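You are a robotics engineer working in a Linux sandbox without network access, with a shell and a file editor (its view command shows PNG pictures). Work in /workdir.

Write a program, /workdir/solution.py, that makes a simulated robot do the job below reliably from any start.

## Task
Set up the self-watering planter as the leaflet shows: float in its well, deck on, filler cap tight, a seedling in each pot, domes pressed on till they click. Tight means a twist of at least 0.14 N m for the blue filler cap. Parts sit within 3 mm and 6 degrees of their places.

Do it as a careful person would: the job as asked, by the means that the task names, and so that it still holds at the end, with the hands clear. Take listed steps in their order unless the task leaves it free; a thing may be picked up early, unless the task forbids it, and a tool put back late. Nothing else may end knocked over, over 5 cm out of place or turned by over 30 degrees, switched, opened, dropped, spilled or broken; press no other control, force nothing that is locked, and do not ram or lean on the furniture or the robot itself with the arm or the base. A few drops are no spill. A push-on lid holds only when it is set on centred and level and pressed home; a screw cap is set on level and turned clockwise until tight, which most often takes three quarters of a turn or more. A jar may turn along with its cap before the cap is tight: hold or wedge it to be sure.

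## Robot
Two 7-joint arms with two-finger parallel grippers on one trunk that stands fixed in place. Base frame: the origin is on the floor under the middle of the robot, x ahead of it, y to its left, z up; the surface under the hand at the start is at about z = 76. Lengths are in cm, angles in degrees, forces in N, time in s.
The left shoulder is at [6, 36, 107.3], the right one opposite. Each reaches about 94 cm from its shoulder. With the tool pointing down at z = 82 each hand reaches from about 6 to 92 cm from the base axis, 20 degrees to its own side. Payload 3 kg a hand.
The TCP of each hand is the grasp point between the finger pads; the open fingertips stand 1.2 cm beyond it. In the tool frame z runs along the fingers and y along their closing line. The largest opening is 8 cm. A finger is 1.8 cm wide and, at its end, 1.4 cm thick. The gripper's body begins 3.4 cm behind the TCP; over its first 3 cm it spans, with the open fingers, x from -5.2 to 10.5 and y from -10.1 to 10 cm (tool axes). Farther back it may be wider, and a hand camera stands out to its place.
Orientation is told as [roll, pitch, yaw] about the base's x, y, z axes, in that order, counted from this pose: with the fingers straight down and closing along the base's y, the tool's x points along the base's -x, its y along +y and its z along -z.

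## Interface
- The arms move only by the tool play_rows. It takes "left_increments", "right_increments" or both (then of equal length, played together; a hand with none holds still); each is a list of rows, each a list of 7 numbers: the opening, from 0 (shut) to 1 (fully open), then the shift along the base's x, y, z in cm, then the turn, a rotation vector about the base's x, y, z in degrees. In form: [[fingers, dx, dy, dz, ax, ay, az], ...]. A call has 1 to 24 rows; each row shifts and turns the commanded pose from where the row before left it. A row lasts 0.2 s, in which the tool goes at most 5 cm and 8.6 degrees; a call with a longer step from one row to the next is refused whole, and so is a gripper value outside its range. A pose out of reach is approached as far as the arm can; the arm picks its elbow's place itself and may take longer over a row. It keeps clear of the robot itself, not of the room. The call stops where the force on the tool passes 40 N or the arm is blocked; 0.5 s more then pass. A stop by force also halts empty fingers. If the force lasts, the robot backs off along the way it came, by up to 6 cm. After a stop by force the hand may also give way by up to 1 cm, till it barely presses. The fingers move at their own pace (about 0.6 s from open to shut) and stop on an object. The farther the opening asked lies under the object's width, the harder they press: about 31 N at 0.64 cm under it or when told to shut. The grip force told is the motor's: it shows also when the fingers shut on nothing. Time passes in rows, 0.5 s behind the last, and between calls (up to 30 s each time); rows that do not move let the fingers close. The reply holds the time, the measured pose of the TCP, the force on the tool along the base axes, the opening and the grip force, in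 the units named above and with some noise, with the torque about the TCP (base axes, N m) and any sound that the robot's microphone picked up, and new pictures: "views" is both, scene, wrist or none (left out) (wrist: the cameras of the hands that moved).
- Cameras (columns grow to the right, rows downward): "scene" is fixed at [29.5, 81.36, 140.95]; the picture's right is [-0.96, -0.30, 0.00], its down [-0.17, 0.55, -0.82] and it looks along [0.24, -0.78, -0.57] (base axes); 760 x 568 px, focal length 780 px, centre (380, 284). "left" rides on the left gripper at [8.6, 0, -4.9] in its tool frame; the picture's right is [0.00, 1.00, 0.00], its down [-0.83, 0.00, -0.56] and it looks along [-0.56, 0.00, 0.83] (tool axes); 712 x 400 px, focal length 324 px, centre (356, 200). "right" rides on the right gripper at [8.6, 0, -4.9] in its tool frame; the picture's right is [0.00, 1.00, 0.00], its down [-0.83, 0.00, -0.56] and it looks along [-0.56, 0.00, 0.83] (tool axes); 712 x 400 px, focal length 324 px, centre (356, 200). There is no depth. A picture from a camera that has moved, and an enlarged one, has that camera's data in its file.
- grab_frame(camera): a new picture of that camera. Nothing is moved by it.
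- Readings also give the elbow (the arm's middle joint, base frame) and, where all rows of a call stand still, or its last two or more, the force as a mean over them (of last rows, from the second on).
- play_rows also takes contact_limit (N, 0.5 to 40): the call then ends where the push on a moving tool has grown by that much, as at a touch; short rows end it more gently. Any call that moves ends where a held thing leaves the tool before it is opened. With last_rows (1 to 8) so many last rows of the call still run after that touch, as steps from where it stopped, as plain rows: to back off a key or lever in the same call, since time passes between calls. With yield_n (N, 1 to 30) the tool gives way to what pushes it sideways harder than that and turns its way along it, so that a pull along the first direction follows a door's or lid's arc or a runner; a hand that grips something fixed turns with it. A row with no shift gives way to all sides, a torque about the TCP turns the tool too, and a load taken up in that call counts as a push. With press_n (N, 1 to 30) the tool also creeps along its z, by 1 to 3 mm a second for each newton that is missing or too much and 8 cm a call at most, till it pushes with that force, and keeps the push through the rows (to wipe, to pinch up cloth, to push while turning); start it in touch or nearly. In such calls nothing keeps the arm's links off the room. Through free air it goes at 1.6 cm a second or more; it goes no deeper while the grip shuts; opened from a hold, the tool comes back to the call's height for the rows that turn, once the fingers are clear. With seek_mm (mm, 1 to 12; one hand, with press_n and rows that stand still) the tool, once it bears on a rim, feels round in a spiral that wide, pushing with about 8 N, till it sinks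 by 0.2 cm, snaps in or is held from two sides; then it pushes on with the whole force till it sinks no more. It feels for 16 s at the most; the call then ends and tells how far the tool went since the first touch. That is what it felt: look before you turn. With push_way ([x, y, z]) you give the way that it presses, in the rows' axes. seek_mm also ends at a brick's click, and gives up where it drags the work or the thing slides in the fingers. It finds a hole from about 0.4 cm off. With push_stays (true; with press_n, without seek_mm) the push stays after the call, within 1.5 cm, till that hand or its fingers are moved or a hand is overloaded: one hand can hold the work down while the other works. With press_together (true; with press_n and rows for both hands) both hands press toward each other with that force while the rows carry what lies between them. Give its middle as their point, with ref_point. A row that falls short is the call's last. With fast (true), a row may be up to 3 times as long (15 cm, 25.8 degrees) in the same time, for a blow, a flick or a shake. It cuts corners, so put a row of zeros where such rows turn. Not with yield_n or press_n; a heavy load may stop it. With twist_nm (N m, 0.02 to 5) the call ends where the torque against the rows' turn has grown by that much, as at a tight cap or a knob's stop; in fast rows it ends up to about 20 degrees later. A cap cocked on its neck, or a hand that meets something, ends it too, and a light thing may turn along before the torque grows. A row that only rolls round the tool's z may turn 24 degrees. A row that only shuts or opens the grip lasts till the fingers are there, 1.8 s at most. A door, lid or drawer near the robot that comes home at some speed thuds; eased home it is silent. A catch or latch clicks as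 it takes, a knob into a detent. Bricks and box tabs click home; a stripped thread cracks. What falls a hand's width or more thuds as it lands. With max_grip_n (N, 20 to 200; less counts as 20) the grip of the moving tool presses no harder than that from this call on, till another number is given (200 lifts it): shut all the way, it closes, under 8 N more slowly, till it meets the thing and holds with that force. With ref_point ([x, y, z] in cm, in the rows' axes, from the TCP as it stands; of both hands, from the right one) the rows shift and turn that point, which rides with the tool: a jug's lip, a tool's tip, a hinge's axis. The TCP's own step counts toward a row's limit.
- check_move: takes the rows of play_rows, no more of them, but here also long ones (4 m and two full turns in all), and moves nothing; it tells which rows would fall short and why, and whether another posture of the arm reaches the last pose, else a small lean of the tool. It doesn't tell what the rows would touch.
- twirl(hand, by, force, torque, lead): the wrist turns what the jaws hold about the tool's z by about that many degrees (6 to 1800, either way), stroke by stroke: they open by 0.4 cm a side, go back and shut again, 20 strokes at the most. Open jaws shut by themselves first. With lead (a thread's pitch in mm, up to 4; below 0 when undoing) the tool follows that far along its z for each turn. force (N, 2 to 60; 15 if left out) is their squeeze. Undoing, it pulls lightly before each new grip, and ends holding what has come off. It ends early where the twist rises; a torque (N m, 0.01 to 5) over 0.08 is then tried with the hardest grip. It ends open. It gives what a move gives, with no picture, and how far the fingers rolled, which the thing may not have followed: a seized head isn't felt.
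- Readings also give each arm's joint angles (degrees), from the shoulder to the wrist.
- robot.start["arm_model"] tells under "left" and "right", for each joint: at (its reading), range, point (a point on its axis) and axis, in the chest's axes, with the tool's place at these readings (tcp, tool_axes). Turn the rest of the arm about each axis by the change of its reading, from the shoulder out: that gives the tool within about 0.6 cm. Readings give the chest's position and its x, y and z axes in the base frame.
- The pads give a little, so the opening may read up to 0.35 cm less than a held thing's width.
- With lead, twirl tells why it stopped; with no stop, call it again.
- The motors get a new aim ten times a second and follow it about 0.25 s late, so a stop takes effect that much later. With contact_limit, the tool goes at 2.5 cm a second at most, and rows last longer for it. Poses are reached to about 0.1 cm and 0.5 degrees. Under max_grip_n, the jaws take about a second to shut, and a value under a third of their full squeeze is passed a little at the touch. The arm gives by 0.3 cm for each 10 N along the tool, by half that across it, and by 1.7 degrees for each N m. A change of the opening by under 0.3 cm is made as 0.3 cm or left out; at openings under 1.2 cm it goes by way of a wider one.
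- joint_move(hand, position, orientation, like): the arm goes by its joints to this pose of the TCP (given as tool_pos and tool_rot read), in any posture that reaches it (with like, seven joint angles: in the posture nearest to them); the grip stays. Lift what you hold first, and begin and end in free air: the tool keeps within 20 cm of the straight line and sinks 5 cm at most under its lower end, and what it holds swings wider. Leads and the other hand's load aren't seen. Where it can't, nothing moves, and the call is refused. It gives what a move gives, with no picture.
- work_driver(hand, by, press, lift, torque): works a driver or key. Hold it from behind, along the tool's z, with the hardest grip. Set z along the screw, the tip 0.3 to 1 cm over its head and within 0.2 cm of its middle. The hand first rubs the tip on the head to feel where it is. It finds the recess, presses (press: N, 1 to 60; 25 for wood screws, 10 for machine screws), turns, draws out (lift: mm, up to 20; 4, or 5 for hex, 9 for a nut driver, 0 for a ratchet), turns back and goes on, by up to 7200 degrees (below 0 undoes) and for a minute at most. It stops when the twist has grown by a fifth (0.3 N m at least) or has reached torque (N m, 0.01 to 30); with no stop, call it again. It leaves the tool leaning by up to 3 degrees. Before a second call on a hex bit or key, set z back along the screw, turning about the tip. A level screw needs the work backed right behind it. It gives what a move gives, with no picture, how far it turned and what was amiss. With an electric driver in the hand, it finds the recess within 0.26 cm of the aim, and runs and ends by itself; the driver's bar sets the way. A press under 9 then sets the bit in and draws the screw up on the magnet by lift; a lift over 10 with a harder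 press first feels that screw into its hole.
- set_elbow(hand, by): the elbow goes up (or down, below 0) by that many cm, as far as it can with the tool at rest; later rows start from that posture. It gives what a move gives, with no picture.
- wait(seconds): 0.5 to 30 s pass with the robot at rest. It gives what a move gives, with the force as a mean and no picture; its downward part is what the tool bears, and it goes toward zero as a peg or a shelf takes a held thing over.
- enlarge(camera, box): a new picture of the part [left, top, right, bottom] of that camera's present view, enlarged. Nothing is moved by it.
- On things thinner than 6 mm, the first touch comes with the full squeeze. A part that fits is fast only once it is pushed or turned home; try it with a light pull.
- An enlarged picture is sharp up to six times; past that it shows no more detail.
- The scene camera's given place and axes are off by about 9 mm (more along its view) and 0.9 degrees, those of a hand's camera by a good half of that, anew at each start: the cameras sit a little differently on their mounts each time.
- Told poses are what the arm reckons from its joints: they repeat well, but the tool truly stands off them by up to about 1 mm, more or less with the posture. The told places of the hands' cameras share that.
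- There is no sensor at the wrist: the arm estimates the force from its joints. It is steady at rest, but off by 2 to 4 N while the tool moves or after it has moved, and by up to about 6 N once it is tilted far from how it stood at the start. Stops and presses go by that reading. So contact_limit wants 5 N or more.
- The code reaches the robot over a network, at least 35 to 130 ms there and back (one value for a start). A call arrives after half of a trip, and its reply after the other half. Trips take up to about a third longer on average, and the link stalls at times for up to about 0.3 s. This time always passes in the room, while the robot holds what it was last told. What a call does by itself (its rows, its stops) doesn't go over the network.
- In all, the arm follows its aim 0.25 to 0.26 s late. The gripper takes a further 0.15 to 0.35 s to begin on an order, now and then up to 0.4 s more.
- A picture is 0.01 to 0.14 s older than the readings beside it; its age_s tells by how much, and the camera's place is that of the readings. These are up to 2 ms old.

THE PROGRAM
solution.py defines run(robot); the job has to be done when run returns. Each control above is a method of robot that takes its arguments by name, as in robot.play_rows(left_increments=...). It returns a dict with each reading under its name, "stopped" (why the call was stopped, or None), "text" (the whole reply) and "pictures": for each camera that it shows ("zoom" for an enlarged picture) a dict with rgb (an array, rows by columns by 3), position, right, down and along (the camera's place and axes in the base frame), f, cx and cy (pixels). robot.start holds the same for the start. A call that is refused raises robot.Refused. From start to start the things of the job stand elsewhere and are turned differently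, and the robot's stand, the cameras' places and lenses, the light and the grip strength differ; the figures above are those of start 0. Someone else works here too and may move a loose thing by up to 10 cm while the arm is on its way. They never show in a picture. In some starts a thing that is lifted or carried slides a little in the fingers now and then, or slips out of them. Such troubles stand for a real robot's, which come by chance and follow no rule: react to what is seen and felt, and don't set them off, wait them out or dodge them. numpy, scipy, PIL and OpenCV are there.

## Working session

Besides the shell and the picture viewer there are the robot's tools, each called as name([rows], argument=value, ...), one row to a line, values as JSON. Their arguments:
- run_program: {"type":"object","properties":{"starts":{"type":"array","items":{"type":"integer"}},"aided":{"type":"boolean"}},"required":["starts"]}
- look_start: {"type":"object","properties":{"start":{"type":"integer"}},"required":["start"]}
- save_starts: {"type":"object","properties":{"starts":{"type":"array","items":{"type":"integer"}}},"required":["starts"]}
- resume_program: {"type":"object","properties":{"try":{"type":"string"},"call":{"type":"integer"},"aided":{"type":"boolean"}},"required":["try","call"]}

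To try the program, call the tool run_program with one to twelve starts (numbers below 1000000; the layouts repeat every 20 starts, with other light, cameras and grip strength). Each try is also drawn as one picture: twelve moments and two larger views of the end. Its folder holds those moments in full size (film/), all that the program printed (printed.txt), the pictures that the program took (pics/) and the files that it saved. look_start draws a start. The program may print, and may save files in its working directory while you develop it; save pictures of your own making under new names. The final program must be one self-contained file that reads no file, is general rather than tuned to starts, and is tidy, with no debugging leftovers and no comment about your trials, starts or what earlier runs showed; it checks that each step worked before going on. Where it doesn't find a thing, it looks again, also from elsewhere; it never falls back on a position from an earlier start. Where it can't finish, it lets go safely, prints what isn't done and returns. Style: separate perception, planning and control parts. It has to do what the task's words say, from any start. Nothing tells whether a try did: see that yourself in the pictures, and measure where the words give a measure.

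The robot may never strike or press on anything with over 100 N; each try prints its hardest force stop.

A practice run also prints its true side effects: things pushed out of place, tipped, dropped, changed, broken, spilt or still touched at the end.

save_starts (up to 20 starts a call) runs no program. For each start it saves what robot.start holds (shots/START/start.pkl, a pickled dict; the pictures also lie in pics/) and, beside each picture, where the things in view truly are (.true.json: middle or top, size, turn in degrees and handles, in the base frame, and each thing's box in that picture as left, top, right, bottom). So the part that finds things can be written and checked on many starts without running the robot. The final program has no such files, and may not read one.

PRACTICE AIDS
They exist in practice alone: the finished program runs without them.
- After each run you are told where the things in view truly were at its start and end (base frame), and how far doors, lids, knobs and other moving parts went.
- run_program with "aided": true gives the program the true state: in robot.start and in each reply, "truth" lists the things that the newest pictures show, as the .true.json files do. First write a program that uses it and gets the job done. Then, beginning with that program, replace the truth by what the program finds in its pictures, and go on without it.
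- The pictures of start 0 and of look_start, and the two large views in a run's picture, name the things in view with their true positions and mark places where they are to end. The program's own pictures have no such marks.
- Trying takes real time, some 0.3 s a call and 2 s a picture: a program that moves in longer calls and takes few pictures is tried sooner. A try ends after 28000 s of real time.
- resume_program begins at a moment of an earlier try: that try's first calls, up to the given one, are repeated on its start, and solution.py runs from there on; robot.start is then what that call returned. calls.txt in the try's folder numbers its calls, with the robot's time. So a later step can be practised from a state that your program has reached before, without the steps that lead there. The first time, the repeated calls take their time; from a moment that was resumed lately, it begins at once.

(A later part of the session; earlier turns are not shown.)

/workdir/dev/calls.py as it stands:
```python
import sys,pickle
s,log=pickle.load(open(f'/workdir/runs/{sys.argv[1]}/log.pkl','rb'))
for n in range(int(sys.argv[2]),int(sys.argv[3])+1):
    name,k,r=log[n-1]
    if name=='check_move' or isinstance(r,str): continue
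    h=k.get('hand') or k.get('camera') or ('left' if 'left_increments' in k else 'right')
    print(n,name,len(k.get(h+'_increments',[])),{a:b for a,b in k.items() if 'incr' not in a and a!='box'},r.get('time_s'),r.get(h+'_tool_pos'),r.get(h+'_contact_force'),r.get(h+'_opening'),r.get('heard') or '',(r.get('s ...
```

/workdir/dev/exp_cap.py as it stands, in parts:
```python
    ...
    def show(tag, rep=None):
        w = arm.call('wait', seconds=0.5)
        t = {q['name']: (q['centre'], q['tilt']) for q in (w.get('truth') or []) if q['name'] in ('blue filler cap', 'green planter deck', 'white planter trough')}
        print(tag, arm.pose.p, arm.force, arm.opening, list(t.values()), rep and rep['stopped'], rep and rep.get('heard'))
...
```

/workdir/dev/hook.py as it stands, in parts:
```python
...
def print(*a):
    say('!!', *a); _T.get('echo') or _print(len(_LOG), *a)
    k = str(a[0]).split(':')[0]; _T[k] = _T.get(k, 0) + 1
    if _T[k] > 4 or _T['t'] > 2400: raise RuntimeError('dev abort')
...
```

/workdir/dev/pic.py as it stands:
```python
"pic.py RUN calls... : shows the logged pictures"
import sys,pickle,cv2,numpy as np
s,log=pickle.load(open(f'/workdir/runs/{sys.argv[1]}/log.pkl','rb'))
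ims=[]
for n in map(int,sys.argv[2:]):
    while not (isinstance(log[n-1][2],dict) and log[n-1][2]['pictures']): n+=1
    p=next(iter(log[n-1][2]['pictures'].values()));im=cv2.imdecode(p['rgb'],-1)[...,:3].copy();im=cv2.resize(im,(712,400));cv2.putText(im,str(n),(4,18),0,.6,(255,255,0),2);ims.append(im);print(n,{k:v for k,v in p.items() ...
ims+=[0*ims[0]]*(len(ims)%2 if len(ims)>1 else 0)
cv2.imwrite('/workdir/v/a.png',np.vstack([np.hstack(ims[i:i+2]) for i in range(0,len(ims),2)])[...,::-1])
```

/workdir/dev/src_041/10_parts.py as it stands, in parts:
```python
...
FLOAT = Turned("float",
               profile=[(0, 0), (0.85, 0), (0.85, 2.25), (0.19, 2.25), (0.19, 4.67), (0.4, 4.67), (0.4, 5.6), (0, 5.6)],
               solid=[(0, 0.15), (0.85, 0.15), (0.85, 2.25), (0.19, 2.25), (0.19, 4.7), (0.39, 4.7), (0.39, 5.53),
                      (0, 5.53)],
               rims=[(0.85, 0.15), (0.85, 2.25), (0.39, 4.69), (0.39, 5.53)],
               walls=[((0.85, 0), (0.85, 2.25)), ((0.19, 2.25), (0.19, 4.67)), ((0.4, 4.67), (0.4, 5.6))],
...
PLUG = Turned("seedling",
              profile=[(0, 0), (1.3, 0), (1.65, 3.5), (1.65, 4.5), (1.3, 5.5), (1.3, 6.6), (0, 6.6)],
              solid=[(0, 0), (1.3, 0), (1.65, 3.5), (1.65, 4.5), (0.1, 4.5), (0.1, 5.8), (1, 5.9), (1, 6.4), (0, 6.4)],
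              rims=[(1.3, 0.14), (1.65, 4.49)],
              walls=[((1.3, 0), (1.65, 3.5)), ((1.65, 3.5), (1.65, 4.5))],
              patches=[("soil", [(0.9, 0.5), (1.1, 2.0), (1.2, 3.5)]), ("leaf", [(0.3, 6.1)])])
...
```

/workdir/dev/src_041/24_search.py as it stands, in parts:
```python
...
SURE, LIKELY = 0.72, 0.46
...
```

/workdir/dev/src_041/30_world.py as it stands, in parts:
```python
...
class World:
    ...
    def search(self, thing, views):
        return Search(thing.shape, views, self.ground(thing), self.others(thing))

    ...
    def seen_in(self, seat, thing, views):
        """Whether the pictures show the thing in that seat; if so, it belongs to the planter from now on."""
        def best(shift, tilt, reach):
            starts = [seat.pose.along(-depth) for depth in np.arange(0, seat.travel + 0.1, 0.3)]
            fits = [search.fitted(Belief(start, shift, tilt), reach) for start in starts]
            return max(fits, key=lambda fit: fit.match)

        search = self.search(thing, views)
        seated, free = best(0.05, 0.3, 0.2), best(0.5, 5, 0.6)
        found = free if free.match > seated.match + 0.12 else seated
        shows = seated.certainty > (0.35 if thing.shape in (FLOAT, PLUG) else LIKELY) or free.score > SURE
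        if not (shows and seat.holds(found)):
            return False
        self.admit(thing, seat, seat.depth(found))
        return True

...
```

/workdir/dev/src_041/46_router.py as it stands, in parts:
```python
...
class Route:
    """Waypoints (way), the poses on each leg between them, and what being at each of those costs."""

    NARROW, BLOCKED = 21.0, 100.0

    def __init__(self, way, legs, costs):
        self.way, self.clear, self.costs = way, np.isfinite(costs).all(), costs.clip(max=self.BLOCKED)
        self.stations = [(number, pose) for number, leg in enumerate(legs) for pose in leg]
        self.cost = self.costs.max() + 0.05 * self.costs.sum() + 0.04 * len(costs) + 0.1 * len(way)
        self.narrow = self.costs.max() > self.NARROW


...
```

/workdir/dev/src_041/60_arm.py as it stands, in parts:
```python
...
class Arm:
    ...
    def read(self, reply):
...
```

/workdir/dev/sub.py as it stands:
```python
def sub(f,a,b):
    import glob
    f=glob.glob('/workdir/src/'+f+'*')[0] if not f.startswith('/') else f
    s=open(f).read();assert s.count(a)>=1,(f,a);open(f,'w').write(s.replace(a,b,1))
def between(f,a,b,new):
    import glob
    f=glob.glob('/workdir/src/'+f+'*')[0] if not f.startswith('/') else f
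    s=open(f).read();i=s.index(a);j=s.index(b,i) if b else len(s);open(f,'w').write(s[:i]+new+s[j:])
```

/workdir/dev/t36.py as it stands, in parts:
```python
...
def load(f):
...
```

run_program(starts=[1,6,7,9,12,15,17,18], aided=true)

```text
start 1: the program ran to its end; ended at 1543 s after 745 calls; force stops 0; side effects: none; picture: runs/042_start1/film.png
truly, at the start (base frame, cm): white planter trough middle [51.3, -10.0, 80.0], turned -90.0 degrees; cork float middle [72.0, -14.1, 78.8], turned 16.0 degrees; green planter deck middle [62.3, -10.0, 79.3], turned -90.0 degrees; small clay pot middle [47.6, 16.7, 79.1], turned -144.0 degrees; basil seedling plug middle [49.3, 9.0, 80.4], turned -90.0 degrees; small clay pot middle [56.0, 19.7, 79.1], turned -81.0 degrees; basil seedling plug middle [54.7, 9.3, 80.4], turned 149.0 degrees; small clay pot middle [63.7, 16.2, 79.1], turned -90.0 degrees; basil seedling plug middle [63.7, 9.0, 80.4], turned -90.0 degrees; clear dome middle [44.8, -29.5, 79.0], turned -100.0 degrees; clear dome middle [70.2, -33.4, 78.3], turned -105.0 degrees; clear dome middle [60.2, -35.4, 79.4], turned -23.0 degrees; blue filler cap middle [53.4, -36.4, 77.8], turned 23.0 degrees; soda stand head middle [83.0, -18.0, 114.5], slid to 0.0 (shut 0.0, open 15.0); soda bottle middle [82.0, -31.0, 85.7], turned 90.0 degrees; planter leaflet middle [76.4, 10.6, 89.3], turned -90.0 degrees
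truly, at the end (base frame, cm): white planter trough middle [51.4, -10.0, 80.0], turned -90.0 degrees; green planter deck middle [51.4, -10.1, 83.4], turned -91.0 degrees; small clay pot middle [51.5, -1.2, 81.9], turned -128.0 degrees; basil seedling plug middle [51.3, -14.0, 83.6], turned -90.0 degrees; small clay pot middle [51.3, -14.0, 81.9], turned 1.0 degrees; basil seedling plug middle [51.4, -1.2, 83.6], turned 150.0 degrees; small clay pot middle [51.4, -7.5, 81.9], turned -107.0 degrees; basil seedling plug middle [51.3, -7.6, 83.6], turned -97.0 degrees; clear dome middle [51.4, -7.5, 86.3], turned -161.0 degrees; clear dome middle [51.3, -14.0, 86.3], turned -76.0 degrees; clear dome middle [51.5, -1.2, 86.3], turned 38.0 degrees; blue filler cap middle [51.3, -20.5, 84.1], turned 59.0 degrees; lighter trigger middle [51.5, 55.6, 78.8], slid to -0.0 (shut 0.0, open 0.3); candle lighter middle [51.3, 54.1, 77.2], turned -100.0 degrees; coffee pot middle [57.0, -51.3, 80.5], turned 90.0 degrees; candle snuffer middle [57.7, 51.3, 78.2], turned -92.0 degrees
truly, parts that move: soda stand head slides from 0 (shut) to 150 (open) mm: 0 at the start, 0 to 0 on the way, 0 at the end; lighter trigger slides from 0 (shut) to 3 (open) mm: -0 at the start, -0 to -0 on the way, -0 at the end; coffee mill crank turns from 0 (shut) to 360 (open) degrees: 0 at the start, 0 to 0 on the way, 0 at the end
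174 To screw the filler cap tight: the filler cap was dropped on purpose.
298 To put pot 2 in: the pot slipped out of the fingers.
345 To put pot 2 in: the pot was dropped on purpose.
483 To put seedling 1 in: the seedling was dropped on purpose.
608 To press dome 1 on: the dome was dropped on purpose.
745 The planter is set up.
calls 745 pictures 173 sim 1543 real 5469 cpu 646

start 6: the simulator could not run this start; take another

start 7: the simulator could not run this start; take another

start 9: the program ran to its end; ended at 1804 s after 885 calls; force stops 0; side effects: none; picture: runs/042_start9/film.png
truly, at the start (base frame, cm): white planter trough middle [49.9, -4.4, 79.9], turned -140.0 degrees; cork float middle [77.9, -13.4, 78.8], turned 48.0 degrees; green planter deck middle [67.3, 0.0, 79.3], turned -90.0 degrees; small clay pot middle [54.3, 26.2, 79.1], turned -90.0 degrees; basil seedling plug middle [55.4, 20.0, 80.4], turned -40.0 degrees; small clay pot middle [61.2, 29.2, 79.1], turned 31.0 degrees; basil seedling plug middle [63.0, 20.2, 80.4], turned -6.0 degrees; small clay pot middle [68.7, 26.2, 79.1], turned -90.0 degrees; basil seedling plug middle [68.7, 19.0, 80.4], turned -90.0 degrees; clear dome middle [52.6, -26.5, 79.4], turned -15.0 degrees; clear dome middle [76.8, -23.1, 78.3], turned -27.0 degrees; clear dome middle [66.5, -24.2, 79.4], turned -95.0 degrees; blue filler cap middle [57.0, -18.8, 77.8], turned -90.0 degrees; planter leaflet middle [81.4, 20.6, 89.3], turned -90.0 degrees; soda stand head middle [88.0, -8.0, 114.5], slid to 0.0 (shut 0.0, open 15.0); potting work board middle [61.5, 0.0, 77.1], turned -90.0 degrees
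truly, at the end (base frame, cm): white planter trough middle [55.3, -1.5, 80.0], turned -90.0 degrees; green planter deck middle [55.2, -1.5, 83.4], turned -90.0 degrees; basil seedling plug middle [55.0, -5.5, 83.6], turned 46.0 degrees; small clay pot middle [55.1, -5.5, 81.9], turned -142.0 degrees; basil seedling plug middle [61.2, 15.0, 80.4], turned 30.0 degrees; small clay pot middle [55.2, 0.9, 81.9], turned -75.0 degrees; clear dome middle [55.2, 0.9, 86.3], turned -24.0 degrees; clear dome middle [55.1, -5.5, 86.3], turned -62.0 degrees; blue filler cap middle [55.2, -11.9, 84.1], turned -29.0 degrees; coffee pot middle [62.0, -41.3, 80.5], turned 90.0 degrees; music box lid middle [61.8, -78.0, 84.0], turned to -0.0 degrees (shut 0.0, open 100.0)
truly, parts that move: soda stand head slides from 0 (shut) to 150 (open) mm: 0 at the start, 0 to 0 on the way, 0 at the end; music box lid turns from 0 (shut) to 100 (open) degrees: -0 at the start, -0 to -0 on the way, -0 at the end; coffee mill crank turns from 0 (shut) to 360 (open) degrees: 0 at the start, 0 to 0 on the way, 0 at the end; soda siphon stand gas button slides from 0 (shut) to 6 (open) mm: -0 at the start, -0 to -0 on the way, -0 at the end; lighter trigger slides from 0 (shut) to 3 (open) mm: -0 at the start, -0 to -0 on the way, -0 at the end
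146 To put the float in its well: the float was dropped on purpose.
327 To put pot 2 in: the pot was dropped on purpose.
352 To put pot 2 in: a seedling is no longer where it was seen.
402 To put pot 3 in: a seedling is no longer where it was seen.
496 To put seedling 1 in: the seedling was dropped on purpose.
607 To press dome 1 on: the dome was dropped on purpose.
723 To press dome 2 on: the dome is no longer as it was seen.
783 To press dome 3 on: the right arm touched something on its way.
885 The planter is set up.
calls 885 pictures 214 sim 1804 real 5785 cpu 620

start 12: the simulator could not run this start; take another

start 15: the simulator could not run this start; take another

start 17: the simulator could not run this start; take another

start 18: the simulator could not run this start; take another
```

```bash
cd /workdir; ls -d runs/042*; uptime; awk '$2>=320 && $2<=600' runs/042_start9/trace.txt | grep -v "planter \[\|base " | cut -c1-230
```

```text
runs/042_start1
runs/042_start12
runs/042_start15
runs/042_start17
runs/042_start18
runs/042_start6
runs/042_start7
runs/042_start9
 07:19:07 up 10:03,  0 users,  load average: 0.03, 0.29, 3.80
  764 323 FAULT drop/pot/1/0.2/0
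  768 325    play_rows {} heard: thud [59.54, 21.41, 92.37] [0.9, 1.0, 0.9]
  770 327 dropped [59.59 21.5  89.9 ]  err[-0.01 -3.6  10.8 ] tilt 0.2/79
  770 327 !! To put pot 2 in: the pot was dropped on purpose.
  783 336   seen_in pot False [(0.18, 0.21, [0.12, 0.07, 0.06], 0.3), (0.21, 0.26, [0.4, -0.02, 0.22], 3.2)]
  783 336   seen_in pot False [(0.18, 0.25, [0.05, 0.08, 0.08], 0.6), (0.19, 0.26, [0.26, 0.23, 0.01], 1.9)]
  783 336   parts pot [([59.5, 25.1, 79.0], 0.8, 79)] doubt
  805 349   accept parts pot True s0.81 [59.49 25.08 78.99]  err[-0.11 -0.02 -0.11] tilt 79.1/79
  805 349 take left pot w4.7 cost 4.4 [68.6 26.2 81.5] y0 l[-0.  0.] -> [55.1  0.9 79.9] tilt 0>0
  812 352 !! To put pot 2 in: a seedling is no longer where it was seen.
  824 361   seen_in seedling False [(0.18, 0.42, [0.11, -0.05, 0.04], 0.2), (0.16, 0.39, [0.35, 0.33, 0.08], 6.2)]
  824 361   parts seedling [([65.1, 19.7, 80.3], 0.82, 0), ([46.5, 31.9, 77.6], 0.54, 83)] doubt
  846 374   accept parts seedling True s0.81 [65.14 19.72 80.31]  err[-0.06 -0.08 -0.09] tilt 0.0/0
  846 374 take left pot w4.7 cost 4.5 [68.6 26.2 81.5] y30 l[-0.  0.] -> [55.1  0.9 79.9] tilt 0>0
  854 378   refit pot 1 s0.81 m0.83 n2 [68.73 26.16 79.01] t0  err[-0.07 -0.04 -0.09] tilt 0.0/0
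  859 381   refit pot 1 s0.83 m0.85 n1 [68.73 26.19 79.02] t0  err[-0.07 -0.01 -0.08] tilt 0.0/0
  859 381   refit pot 2 s0.86 m0.87 n1 [68.73 26.17 79.02] t0  err[-0.07 -0.03 -0.08] tilt 0.0/0
  875 390   held pot m0.74 slid [-0.03  0.04 -0.04] [ 0.07 -0.01  0.  ]  err[-0.11 -0.04 -0.08] tilt 0.3/0
  887 396   lowered left 0.10 off [0.02 0.01 0.1 ] F [-0.1  0.9 -1.2] op 4.61 dq 22
  891 399   seen_in pot True [(0.78, 0.78, [0.0, -0.05, -0.02], 0.1), (0.78, 0.78, [0.01, -0.08, -0.03], 0.1)]
  891 399 == put pot 3 in
  891 399 take left pot w4.7 cost 6.4 [58.5 26.5 79.5] y124 l[-41. -27.] -> [53.6 35.9 76. ] tilt 79>0
  898 402 !! To put pot 3 in: a seedling is no longer where it was seen.
  915 412   seen_in seedling False [(0.11, 0.22, [0.02, -0.08, -0.04], 0.2), (0.2, 0.52, [0.23, 0.58, -0.43], 10.8)]
  915 412   seen_in seedling False [(0.11, 0.22, [-0.09, 0.04, -0.01], 0.2), (0.19, 0.5, [-0.3, 0.46, -0.27], 11.1)]
  915 412   parts seedling [([46.5, 31.8, 77.7], 0.45, 90)] doubt
  935 424   accept parts seedling True s0.59 [46.4  31.9  77.61]  err[-0.1   0.    0.01] tilt 83.6/84
  935 424 take left pot w4.7 cost 6.4 [58.5 26.5 79.5] y124 l[-41. -27.] -> [55.6 35.9 76. ] tilt 79>0
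  948 429   refit pot 1 s0.81 m0.81 n1 [59.48 25.06 79.06] t79  err[-0.12 -0.04 -0.04] tilt 78.9/79
  954 432   refit pot 1 s0.80 m0.80 n1 [59.49 25.06 79.06] t79  err[-0.11 -0.04 -0.04] tilt 79.0/79
  954 432   refit pot 2 s0.84 m0.84 n1 [59.48 25.06 79.06] t79  err[-0.12 -0.04 -0.04] tilt 78.9/79
  975 443   held pot m0.65 slid [-0.06 -0.02 -0.08] [-0.01 -0.    0.01]  err[ 0.05  0.02 -0.09] tilt 0.4/0
  982 447   lowered left -0.07 off [-0.09  0.05 -0.07] F [0.3 0.3 0.3] op 4.63 dq 44
  986 450   refit pot 1 s0.76 m0.74 n2 [55.49 35.9  77.95] t0  err[-0.01  0.   -0.05] tilt 0.0/0
  986 450 take left pot w4.7 cost 3.5 [55.5 35.9 80.4] y-0 l[0. 0.] -> [55.1 -5.6 79.9] tilt 0>0
  992 454   refit pot 1 s0.77 m0.77 n1 [55.45 35.93 77.92] t0  err[-0.05  0.03 -0.08] tilt 0.0/0
  997 457   refit pot 1 s0.78 m0.78 n1 [55.42 35.96 77.92] t0  err[-0.08  0.06 -0.08] tilt 0.0/0
  997 457   refit pot 2 s0.81 m0.81 n1 [55.44 35.94 77.92] t0  err[-0.06  0.04 -0.08] tilt 0.0/0
 1015 467   held pot m0.79 slid [-0.01  0.02 -0.02] [0.08 0.05 0.  ]  err[ 0.01 -0.01 -0.09] tilt 0.1/0
 1025 471   lowered left 0.03 off [ 0.04 -0.03  0.03] F [ 1.6 -0.9  0.4] op 4.61 dq 50
 1029 474   seen_in pot True [(0.79, 0.81, [-0.01, 0.0, -0.02], 0.1), (0.8, 0.82, [-0.02, 0.0, -0.03], 0.2)]
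 1029 474 == put seedling 1 in
 1029 474 take left seedling w3.3 cost 2.2 [65.1 19.7 82.1] y0 l[-0.  0.] -> [55.   7.3 80.3] tilt 0>0
 1038 477   unwound left [-12. -40. -18. 153. -12.  66. -21.]
 1042 481   refit seedling 1 s0.68 m0.69 n9 [65.17 19.76 80.3 ] t0  err[-0.03 -0.04 -0.1 ] tilt 0.0/0
 1048 484   refit seedling 1 s0.69 m0.70 n1 [65.13 19.79 80.32] t0  err[-0.07 -0.01 -0.08] tilt 0.0/0
 1048 484   refit seedling 2 s0.75 m0.76 n1 [65.15 19.78 80.32] t0  err[-0.05 -0.02 -0.08] tilt 0.0/0
 1061 492 FAULT drop/seedling/0/0.2/0
 1067 496 dropped [61.14 14.85 87.09]  err[-0.06 -0.15  6.69] tilt 0.1/0
 1067 496 !! To put seedling 1 in: the seedling was dropped on purpose.
 1079 505   seen_in seedling False [(0.12, 0.26, [-0.01, -0.02, -0.03], 0.1), (0.18, 0.44, [-0.34, 0.84, -0.36], 14.3)]
 1079 505   seen_in seedling True [(0.19, 0.47, [0.08, -0.09, 0.03], 0.3), (0.18, 0.43, [-0.39, 0.05, 0.42], 8.3)]
 1079 505 take left seedling w3.3 cost 2.2 [68.6 19.  82. ] y-0 l[ 0. -0.] -> [55.1  7.2 80.3] tilt 0>0
 1084 509   refit seedling 1 s0.69 m0.70 n2 [68.8  18.96 80.29] t0  err[-0.   -0.04 -0.11] tilt 0.0/0
 1090 512   refit seedling 1 s0.73 m0.72 n1 [68.8  18.97 80.3 ] t0  err[ 0.   -0.03 -0.1 ] tilt 0.0/0
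 1090 512   refit seedling 2 s0.78 m0.78 n1 [68.8  18.97 80.3 ] t0  err[-0.   -0.03 -0.1 ] tilt 0.0/0
 1105 522   held seedling m0.73 slid [-0.03  0.04 -0.05] [ 0.06 -0.02  0.  ]  err[ 0.   -0.02 -0.08] tilt 0.3/0
 1118 528   lowered left -0.01 off [ 0.04  0.01 -0.01] F [ 0.7 -1.2 -1.8] op 3.19 dq 1
 1122 531   seen_in seedling True [(0.45, 0.44, [0.01, -0.04, -0.03], 0.0), (0.47, 0.49, [0.14, -0.09, 0.28], 5.1)]
 1122 531 == put seedling 2 in
 1122 531 == put seedling 3 in
 1122 531 take right seedling w3.3 cost 14.4 [45.6 32.  78. ] y-9 l[ -4. -23.] -> [46.1 27.4 76.3] tilt 84>12
 1134 537   refit seedling 1 s0.73 m0.72 n1 [46.46 31.92 77.57] t84  err[-0.04  0.02 -0.03] tilt 83.6/84
 1139 540   refit seedling 1 s0.70 m0.73 n2 [46.45 31.95 77.58] t83  err[-0.05  0.05 -0.02] tilt 83.5/84
 1139 540   refit seedling 2 s0.79 m0.81 n2 [46.45 31.93 77.58] t84  err[-0.05  0.03 -0.02] tilt 83.6/84
 1156 550   held seedling m0.51 slid [-0.01  0.03 -0.02] [0.   0.   0.01]  err[-0.03  0.03 -0.  ] tilt 11.8/12
 1163 554   lowered left -0.04 off [-0.04  0.06 -0.04] F [-3.6 -0.8  0.8] op 3.22 dq 56
 1168 557   refit seedling 1 s0.65 m0.70 n2 [46.05 27.4  79.29] t0  err[-0.05 -0.   -0.01] tilt 0.0/0
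 1168 557 take left seedling w3.3 cost 3.0 [46.  27.4 81. ] y-0 l[0. 0.] -> [55.  -5.5 80.3] tilt 0>0
 1181 560   unwound right [ -8. -41. -21. 153. -15.  67. -18.]
 1186 564   refit seedling 1 s0.71 m0.72 n2 [46.06 27.44 79.25] t0  err[-0.04  0.04 -0.05] tilt 0.0/0
 1191 567   refit seedling 1 s0.67 m0.69 n1 [46.09 27.44 79.21] t0  err[-0.01  0.04 -0.09] tilt 0.0/0
 1191 567   refit seedling 2 s0.75 m0.77 n1 [46.08 27.44 79.2 ] t0  err[-0.02  0.04 -0.1 ] tilt 0.0/0
 1209 577   held seedling m0.71 slid [-0.04  0.05 -0.06] [ 0.04 -0.03  0.  ]  err[ 0.03 -0.01 -0.1 ] tilt 0.1/0
 1221 583   lowered left -0.05 off [-0.07 -0.02 -0.05] F [ 0.6  1.4 -0.1] op 3.12 dq 1
 1225 586   seen_in seedling True [(0.48, 0.51, [0.01, -0.06, -0.02], 0.2), (0.51, 0.55, [0.03, -0.27, 0.31], 3.2)]
 1225 586 == press dome 1 on
 1225 586 take right dome w4.75 cost 2.0 [ 66.4 -24.2  79.7] y15 l[0. 0.] -> [55.1  7.3 84. ] tilt 0>0
 1238 592   refit dome 1 s0.74 m0.81 n2 [ 66.51 -24.24  79.39] t0  err[-0.09 -0.04 -0.01] tilt 0.0/0
 1244 595   refit dome 1 s0.76 m0.80 n2 [ 66.54 -24.24  79.4 ] t0  err[-0.06 -0.04  0.  ] tilt 0.0/0
 1244 595   refit dome 2 s0.79 m0.85 n1 [ 66.52 -24.24  79.4 ] t0  err[-0.08 -0.04  0.  ] tilt 0.0/0
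```

View /workdir/runs/042_start9/film.png

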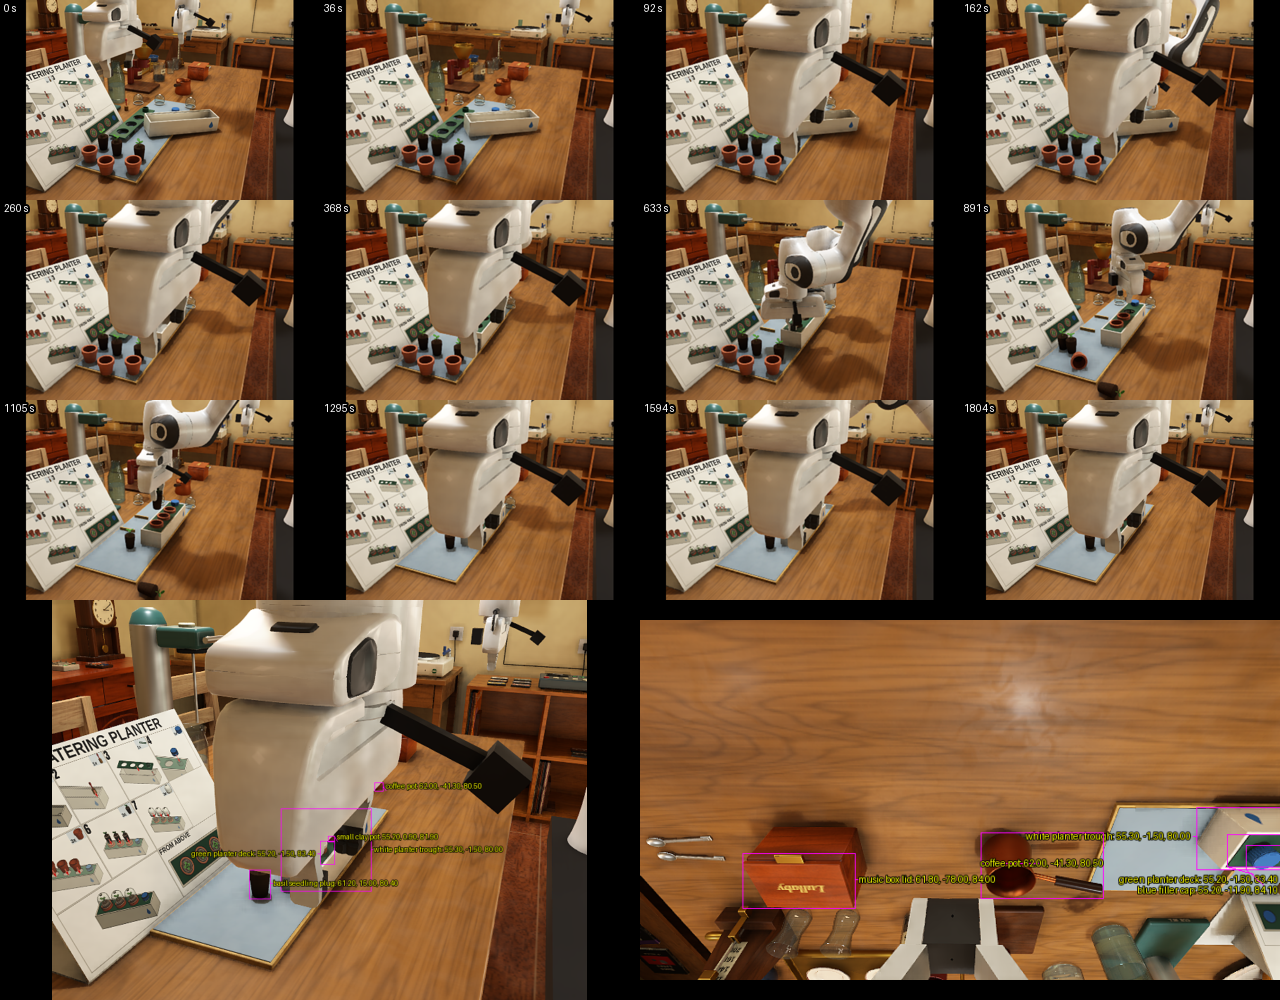

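```bash
cd /workdir && ls runs/042_start6 runs/042_start12; cat > dev/t83.py <<'EOF'
"seen_in statistics"
import glob,re
from collections import defaultdict
R=defaultdict(list)
for f in sorted(glob.glob('/workdir/runs/0[2-9]*/trace.txt')):
    run=f.split('/')[-2]
    if int(run[:3])<31: continue
    L=open(f).read().split('\n')
    for i,l in enumerate(L):
        m=re.search(r' (\d+)   seen_in (.*?) (True|False) (\[.*\])',l)
        if not m: continue
        a,b=eval(m[4])
        prev=[x for x in L[:i] if 'lowered' in x or '!!' in x or 'seen_in' in x or '==' in x][-1]
        R[m[2],'check' if 'lowered' in prev else 'search',m[3]].append((a[0],a[1],b[0],run.replace('_start','/')+':'+m[1]))
for k in sorted(R):
    v=sorted(R[k]);print(k,len(v))
    if k[2]=='True': print('   lowest',v[:6])
    else: print('   highest score',v[-4:],'\n   highest match',sorted(v,key=lambda x:x[1])[-4:])
EOF
python dev/t83.py
```

```text
runs/042_start12:
pics
printed.txt
solution.py

runs/042_start6:
pics
printed.txt
solution.py
('deck', 'check', 'False') 1
   highest score [(0.22, 0.29, 0.22, '035/84:250')] 
   highest match [(0.22, 0.29, 0.22, '035/84:250')]
('deck', 'check', 'True') 60
   lowest [(0.48, 0.43, 0.79, '041/140:159'), (0.74, 0.78, 0.74, '037/10:246'), (0.74, 0.79, 0.75, '034/85:154'), (0.75, 0.75, 0.73, '037/11:227'), (0.75, 0.75, 0.78, '036/121:155'), (0.76, 0.76, 0.75, '037/2:189')]
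('deck', 'search', 'False') 1
   highest score [(0.33, 0.36, 0.34, '033/65:198')] 
   highest match [(0.33, 0.36, 0.34, '033/65:198')]
('deck', 'search', 'True') 5
   lowest [(0.76, 0.74, 0.76, '034/84:300'), (0.78, 0.76, 0.78, '037/2:218'), (0.79, 0.78, 0.8, '037/10:274'), (0.83, 0.83, 0.83, '035/114:219'), (0.85, 0.84, 0.82, '033/65:257')]
('dome', 'check', 'True') 164
   lowest [(0.37, 0.64, 0.38, '041/143:431'), (0.37, 0.65, 0.39, '040/154:476'), (0.38, 0.65, 0.38, '040/159:499'), (0.38, 0.66, 0.38, '031/69:453'), (0.38, 0.67, 0.37, '041/140:398'), (0.38, 0.67, 0.38, '037/11:666')]
('dome', 'search', 'False') 57
   highest score [(0.37, 0.4, 0.39, '042/9:647'), (0.38, 0.44, 0.33, '042/9:626'), (0.39, 0.4, 0.41, '042/1:617'), (0.42, 0.42, 0.45, '034/76:750')] 
   highest match [(0.38, 0.44, 0.33, '042/9:626'), (0.3, 0.45, 0.36, '037/2:765'), (0.23, 0.46, 0.23, '042/9:617'), (0.26, 0.52, 0.24, '042/1:617')]
('dome', 'search', 'True') 1
   lowest [(0.78, 0.76, 0.79, '040/151:565')]
('filler cap', 'check', 'False') 3
   highest score [(0.2, 0.29, 0.21, '031/65:186'), (0.2, 0.29, 0.21, '033/65:187'), (0.4, 0.33, 0.44, '034/84:289')] 
   highest match [(0.2, 0.29, 0.21, '031/65:186'), (0.2, 0.29, 0.21, '033/65:187'), (0.4, 0.33, 0.44, '034/84:289')]
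('filler cap', 'check', 'True') 58
   lowest [(0.57, 0.56, 0.55, '031/64:215'), (0.59, 0.56, 0.6, '035/104:216'), (0.62, 0.61, 0.62, '035/84:320'), (0.63, 0.6, 0.63, '040/144:216'), (0.68, 0.63, 0.7, '037/2:263'), (0.68, 0.63, 0.71, '036/135:178')]
('filler cap', 'search', 'False') 15
   highest score [(0.19, 0.26, 0.24, '042/1:183'), (0.21, 0.22, 0.22, '031/65:197'), (0.21, 0.3, 0.22, '037/7:220'), (0.38, 0.31, 0.48, '034/84:300')] 
   highest match [(0.19, 0.26, 0.22, '037/2:218'), (0.19, 0.26, 0.24, '042/1:183'), (0.21, 0.3, 0.22, '037/7:220'), (0.38, 0.31, 0.48, '034/84:300')]
('filler cap', 'search', 'True') 58
   lowest [(0.68, 0.64, 0.74, '035/116:276'), (0.69, 0.64, 0.71, '034/81:210'), (0.7, 0.66, 0.7, '042/1:256'), (0.7, 0.66, 0.73, '031/60:218'), (0.7, 0.66, 0.73, '036/121:211'), (0.71, 0.66, 0.75, '031/70:208')]
('float', 'check', 'False') 1
   highest score [(0.56, 0.49, 0.68, '035/114:155')] 
   highest match [(0.56, 0.49, 0.68, '035/114:155')]
('float', 'check', 'True') 59
   lowest [(0.51, 0.44, 0.54, '034/81:127'), (0.51, 0.44, 0.56, '041/141:127'), (0.52, 0.45, 0.51, '036/121:127'), (0.52, 0.5, 0.59, '040/159:127'), (0.53, 0.46, 0.52, '034/77:128'), (0.53, 0.46, 0.53, '036/135:127')]
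('float', 'search', 'False') 9
   highest score [(0.14, 0.18, 0.14, '037/10:131'), (0.17, 0.23, 0.2, '037/8:130'), (0.19, 0.27, 0.23, '037/3:130'), (0.2, 0.29, 0.23, '037/11:131')] 
   highest match [(0.14, 0.18, 0.14, '037/10:131'), (0.17, 0.23, 0.2, '037/8:130'), (0.19, 0.27, 0.23, '037/3:130'), (0.2, 0.29, 0.23, '037/11:131')]
('float', 'search', 'True') 1
   lowest [(0.52, 0.48, 0.6, '035/114:167')]
('pot', 'check', 'True') 174
   lowest [(0.71, 0.72, 0.72, '041/140:244'), (0.72, 0.73, 0.74, '034/78:240'), (0.73, 0.74, 0.74, '034/77:244'), (0.73, 0.78, 0.74, '034/92:316'), (0.74, 0.74, 0.74, '042/1:283'), (0.74, 0.76, 0.74, '041/157:240')]
('pot', 'search', 'False') 43
   highest score [(0.19, 0.26, 0.22, '035/84:374'), (0.2, 0.21, 0.2, '042/1:358'), (0.2, 0.29, 0.23, '031/70:262'), (0.24, 0.26, 0.23, '040/151:262')] 
   highest match [(0.18, 0.25, 0.21, '037/11:315'), (0.19, 0.26, 0.22, '035/84:374'), (0.24, 0.26, 0.23, '040/151:262'), (0.2, 0.29, 0.23, '031/70:262')]
('seedling', 'check', 'False') 3
   highest score [(0.3, 0.27, 0.48, '035/116:511'), (0.47, 0.45, 0.6, '034/76:532'), (0.49, 0.47, 0.6, '034/84:552')] 
   highest match [(0.3, 0.27, 0.48, '035/116:511'), (0.47, 0.45, 0.6, '034/76:532'), (0.49, 0.47, 0.6, '034/84:552')]
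('seedling', 'check', 'True') 169
   lowest [(0.37, 0.31, 0.48, '037/11:494'), (0.38, 0.32, 0.6, '039/0:982'), (0.4, 0.38, 0.55, '041/140:321'), (0.42, 0.4, 0.5, '031/64:399'), (0.43, 0.41, 0.54, '034/93:453'), (0.43, 0.41, 0.61, '035/104:429')]
('seedling', 'search', 'False') 67
   highest score [(0.17, 0.4, 0.18, '039/0:700'), (0.18, 0.42, 0.16, '042/9:361'), (0.19, 0.41, 0.23, '042/1:493'), (0.19, 0.42, 0.2, '037/7:472')] 
   highest match [(0.17, 0.4, 0.18, '039/0:700'), (0.19, 0.41, 0.23, '042/1:493'), (0.18, 0.42, 0.16, '042/9:361'), (0.19, 0.42, 0.2, '037/7:472')]
('seedling', 'search', 'True') 4
   lowest [(0.19, 0.47, 0.18, '042/9:505'), (0.53, 0.57, 0.54, '035/116:520'), (0.58, 0.67, 0.56, '034/84:561'), (0.65, 0.71, 0.63, '034/76:544')]
```

```bash
cd /workdir && cat > /tmp/e.py <<'EOF'
exec(open('/workdir/dev/sub.py').read())
sub('30', '''        """Whether the pictures show the thing in that seat; if so, it belongs to the planter from now on."""
''', '''        """Whether the pictures show the thing in that seat; if so, it belongs to the planter from now on.

        An empty well or pot has edges much like those of a float or a seedling, so their colours have to show.
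        A thing that was not put there has to show more clearly than one that was.
        """
''')
sub('30', """        shows = seated.certainty > (0.35 if thing.shape in (FLOAT, PLUG) else LIKELY) or free.score > SURE
""", """        margin = seated.score - 0.3 if thing.shape in (FLOAT, PLUG) else seated.certainty - LIKELY
        shows = margin > (0 if thing in self.things else 0.12) or free.score > SURE
""")
EOF
python /tmp/e.py; grep -h "  over " runs/03[4-9]*/trace.txt runs/04*/trace.txt | python -c "
import sys,re
v=sorted(min(max(a,b-.08) for a,b in eval(l[l.index('['):])) for l in sys.stdin);print(len(v),[round(x,2) for x in v[:12]])"
grep -E "route|!!|touched" runs/042_start9/trace.txt runs/042_start1/trace.txt | cut -c5-170; awk '$2>=776 && $2<=800' runs/042_start9/trace.txt | cut -c1-240
```

```text
46 [0.65, 0.65, 0.66, 0.67, 0.69, 0.69, 0.7, 0.71, 0.71, 0.71, 0.72, 0.72]
/042_start9/trace.txt:  220 146 !! To put the float in its well: the float was dropped on purpose.
/042_start9/trace.txt:  770 327 !! To put pot 2 in: the pot was dropped on purpose.
/042_start9/trace.txt:  812 352 !! To put pot 2 in: a seedling is no longer where it was seen.
/042_start9/trace.txt:  898 402 !! To put pot 3 in: a seedling is no longer where it was seen.
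/042_start9/trace.txt: 1067 496 !! To put seedling 1 in: the seedling was dropped on purpose.
/042_start9/trace.txt: 1263 607 !! To press dome 1 on: the dome was dropped on purpose.
/042_start9/trace.txt: 1472 723 !! To press dome 2 on: the dome is no longer as it was seen.
/042_start9/trace.txt: 1567 780   route narrow 15.8 22 21
/042_start9/trace.txt: 1590 783 !! To press dome 3 on: the right arm touched something on its way.
/042_start9/trace.txt: 1590 783   route narrow 21.8 23 22
/042_start9/trace.txt: 1631 798   route narrow 16.0 23 0
/042_start9/trace.txt: 1804 885 !! The planter is set up.
/042_start1/trace.txt:  248 174 !! To screw the filler cap tight: the filler cap was dropped on purpose.
/042_start1/trace.txt:  763 298 !! To put pot 2 in: the pot slipped out of the fingers.
/042_start1/trace.txt:  792 320   route narrow 5.7 40 39
/042_start1/trace.txt:  855 345 !! To put pot 2 in: the pot was dropped on purpose.
/042_start1/trace.txt:  896 371   route narrow 5.7 41 40
/042_start1/trace.txt: 1013 428   route narrow 5.7 34 32
/042_start1/trace.txt: 1126 483 !! To put seedling 1 in: the seedling was dropped on purpose.
/042_start1/trace.txt: 1194 532   route narrow 5.7 42 41
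/042_start1/trace.txt: 1335 608 !! To press dome 1 on: the dome was dropped on purpose.
/042_start1/trace.txt: 1543 745 !! The planter is set up.
 1564 778    play_rows {'press_n': 20} heard: snap [55.08, 0.84, 89.81] [-5.4, -0.5, 19.1]
 1567 780 == press dome 3 on
 1567 780 take right dome w4.7 cost 27.2 [ 85.  -27.3  78.6] y35 l[ 11. -16.] -> [ 47.1 -29.9  78.4] tilt 90>89
 1567 780   route narrow 15.8 22 21
 1590 783    play_rows {'contact_limit': 12} stopped in row 21 (right hand): the force on the tool changed by as much as was asked [81.79, -28.94, 87.11] [-0.7, 2.0, 0.5]
 1590 783 !! To press dome 3 on: the right arm touched something on its way.
 1590 783 take right dome w4.75 cost 29.2 [ 85.8 -28.4  78.9] y-55 l[  9. -12.] -> [ 47.9 -28.1  78.4] tilt 90>89
 1590 783   route narrow 21.8 23 22
 1613 788   refit dome 1 s0.72 m0.74 n2 [ 85.14 -27.2   78.16] t90  err[ 0.04 -0.1  -0.14] tilt 89.8/90
 1618 791   refit dome 1 s0.71 m0.74 n2 [ 85.15 -27.25  78.16] t89  err[ 0.05 -0.15 -0.14] tilt 89.3/90
 1618 791   refit dome 2 s0.74 m0.78 n1 [ 85.12 -27.2   78.19] t90  err[ 0.02 -0.1  -0.11] tilt 89.8/90
 1631 798   route narrow 16.0 23 0
```

```bash
cd /workdir && python dev/calls.py 042_start9 779 788; python - <<'EOF'
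import pickle
s,log=pickle.load(open('/workdir/runs/042_start9/log.pkl','rb'))
print(log[782][2]['text'][:1500])
EOF
python dev/pic.py 042_start9 787 64 >/dev/null; tail -n3 runs/042_start6/printed.txt runs/042_start7/printed.txt runs/042_start12/printed.txt runs/042_start15/printed.txt runs/042_start17/printed.txt runs/042_start18/printed.txt; for s in 6 7 12 15 17 18; do ls runs/042_start$s/pics | wc -l; done; df -h /workdir | tail -1; du -sh runs
```

```text
779 play_rows 6 {} 1565.5 [54.99, 0.82, 92.73] [1.9, 1.0, -0.1] 0.0  
780 play_rows 2 {} 1566.7 [55.04, 0.79, 93.84] [0.4, 2.5, 1.6] 0.0  
782 play_rows 24 {'contact_limit': 12} 1581.0 [68.49, -17.22, 90.04] [1.5, 1.8, 1.3] 5.88  
783 play_rows 21 {'contact_limit': 12} 1589.8 [81.79, -28.94, 87.11] [-0.7, 2.0, 0.5] 5.88  stopped in row 21 (right hand): the force on the tool change
785 play_rows 24 {'contact_limit': 12} 1603.5 [63.69, -29.62, 90.35] [0.9, 1.7, -0.3] 5.88  
786 play_rows 22 {'contact_limit': 12} 1612.7 [83.81, -29.93, 87.68] [0.8, 0.6, -1.0] 5.88  
787 grab_frame 0 {'camera': 'right'} None None None None  
788 enlarge 0 {'camera': 'right'} None None None None  
time_s: 1589.8
left_tool_pos: [35.03, 54.04, 107.97]
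left_tool_rot: [0.0, 0.2, 0.4]
left_contact_force: [-0.5, 1.1, -1.0]
left_ft_torque: [-0.14, -0.09, 0.05]
left_opening: 4.22
left_grasp_force: 0.0
left_joint angles: [-12.3, -39.7, -17.6, 152.4, -12.2, 66.6, -20.7]
left_elbow: [-8.4, 35.4, 136.58]
right_tool_pos: [81.79, -28.94, 87.11]
right_tool_rot: [-1.4, -20.0, 35.3]
right_contact_force: [-0.7, 2.0, 0.5]
right_ft_torque: [-0.21, -0.2, -0.1]
right_opening: 5.88
right_grasp_force: 0.0
right_joint angles: [4.4, 43.9, 0.3, 89.0, 17.4, 30.2, -44.3]
right_elbow: [33.79, -33.8, 124.41]
right joints allow a turn about the tool's z of: [180.0, -200.0]
chest position: [-0.02, 0.01, 107.31]
chest axes: [[1.0, 0.0, 0.0001], [0.0, 1.0, 0.0], [-0.0001, 0.0, 1.0]]
stopped in row 21 (right hand): the force on the tool changed by as much as was asked; the commanded pose now lies on the row's line, as far along as the tool got
==> runs/042_start6/printed.txt <==
121 To put the float in its well: the float was dropped on purpose.

==> runs/042_start7/printed.txt <==
177 To screw the filler cap tight: the filler cap was dropped on purpose.

==> runs/042_start12/printed.txt <==
176 To put the deck on: the deck was dropped on purpose.
218 To put the deck on: the deck does not sit as it should.

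==> runs/042_start15/printed.txt <==
171 To screw the filler cap tight: the filler cap was dropped on purpose.

==> runs/042_start17/printed.txt <==
122 To put the float in its well: the float was dropped on purpose.

==> runs/042_start18/printed.txt <==
146 To put the deck on: the deck was dropped on purpose.
144
144
154
144
144
138
/dev/vda        252G   13G   69G  16% /
11G	runs
```

```bash
cd /workdir && sed -i 's/NARROW, BLOCKED = 21.0, 100.0/NARROW, BLOCKED = 10.0, 100.0/' src/46_router.py && ./build.sh dev/hook.py dev/fault.py && python -c "import solution" && grep -n "NARROW" solution.py
```

```text
1797:    NARROW, BLOCKED = 10.0, 100.0
1803:        self.narrow = self.costs.max() > self.NARROW
```

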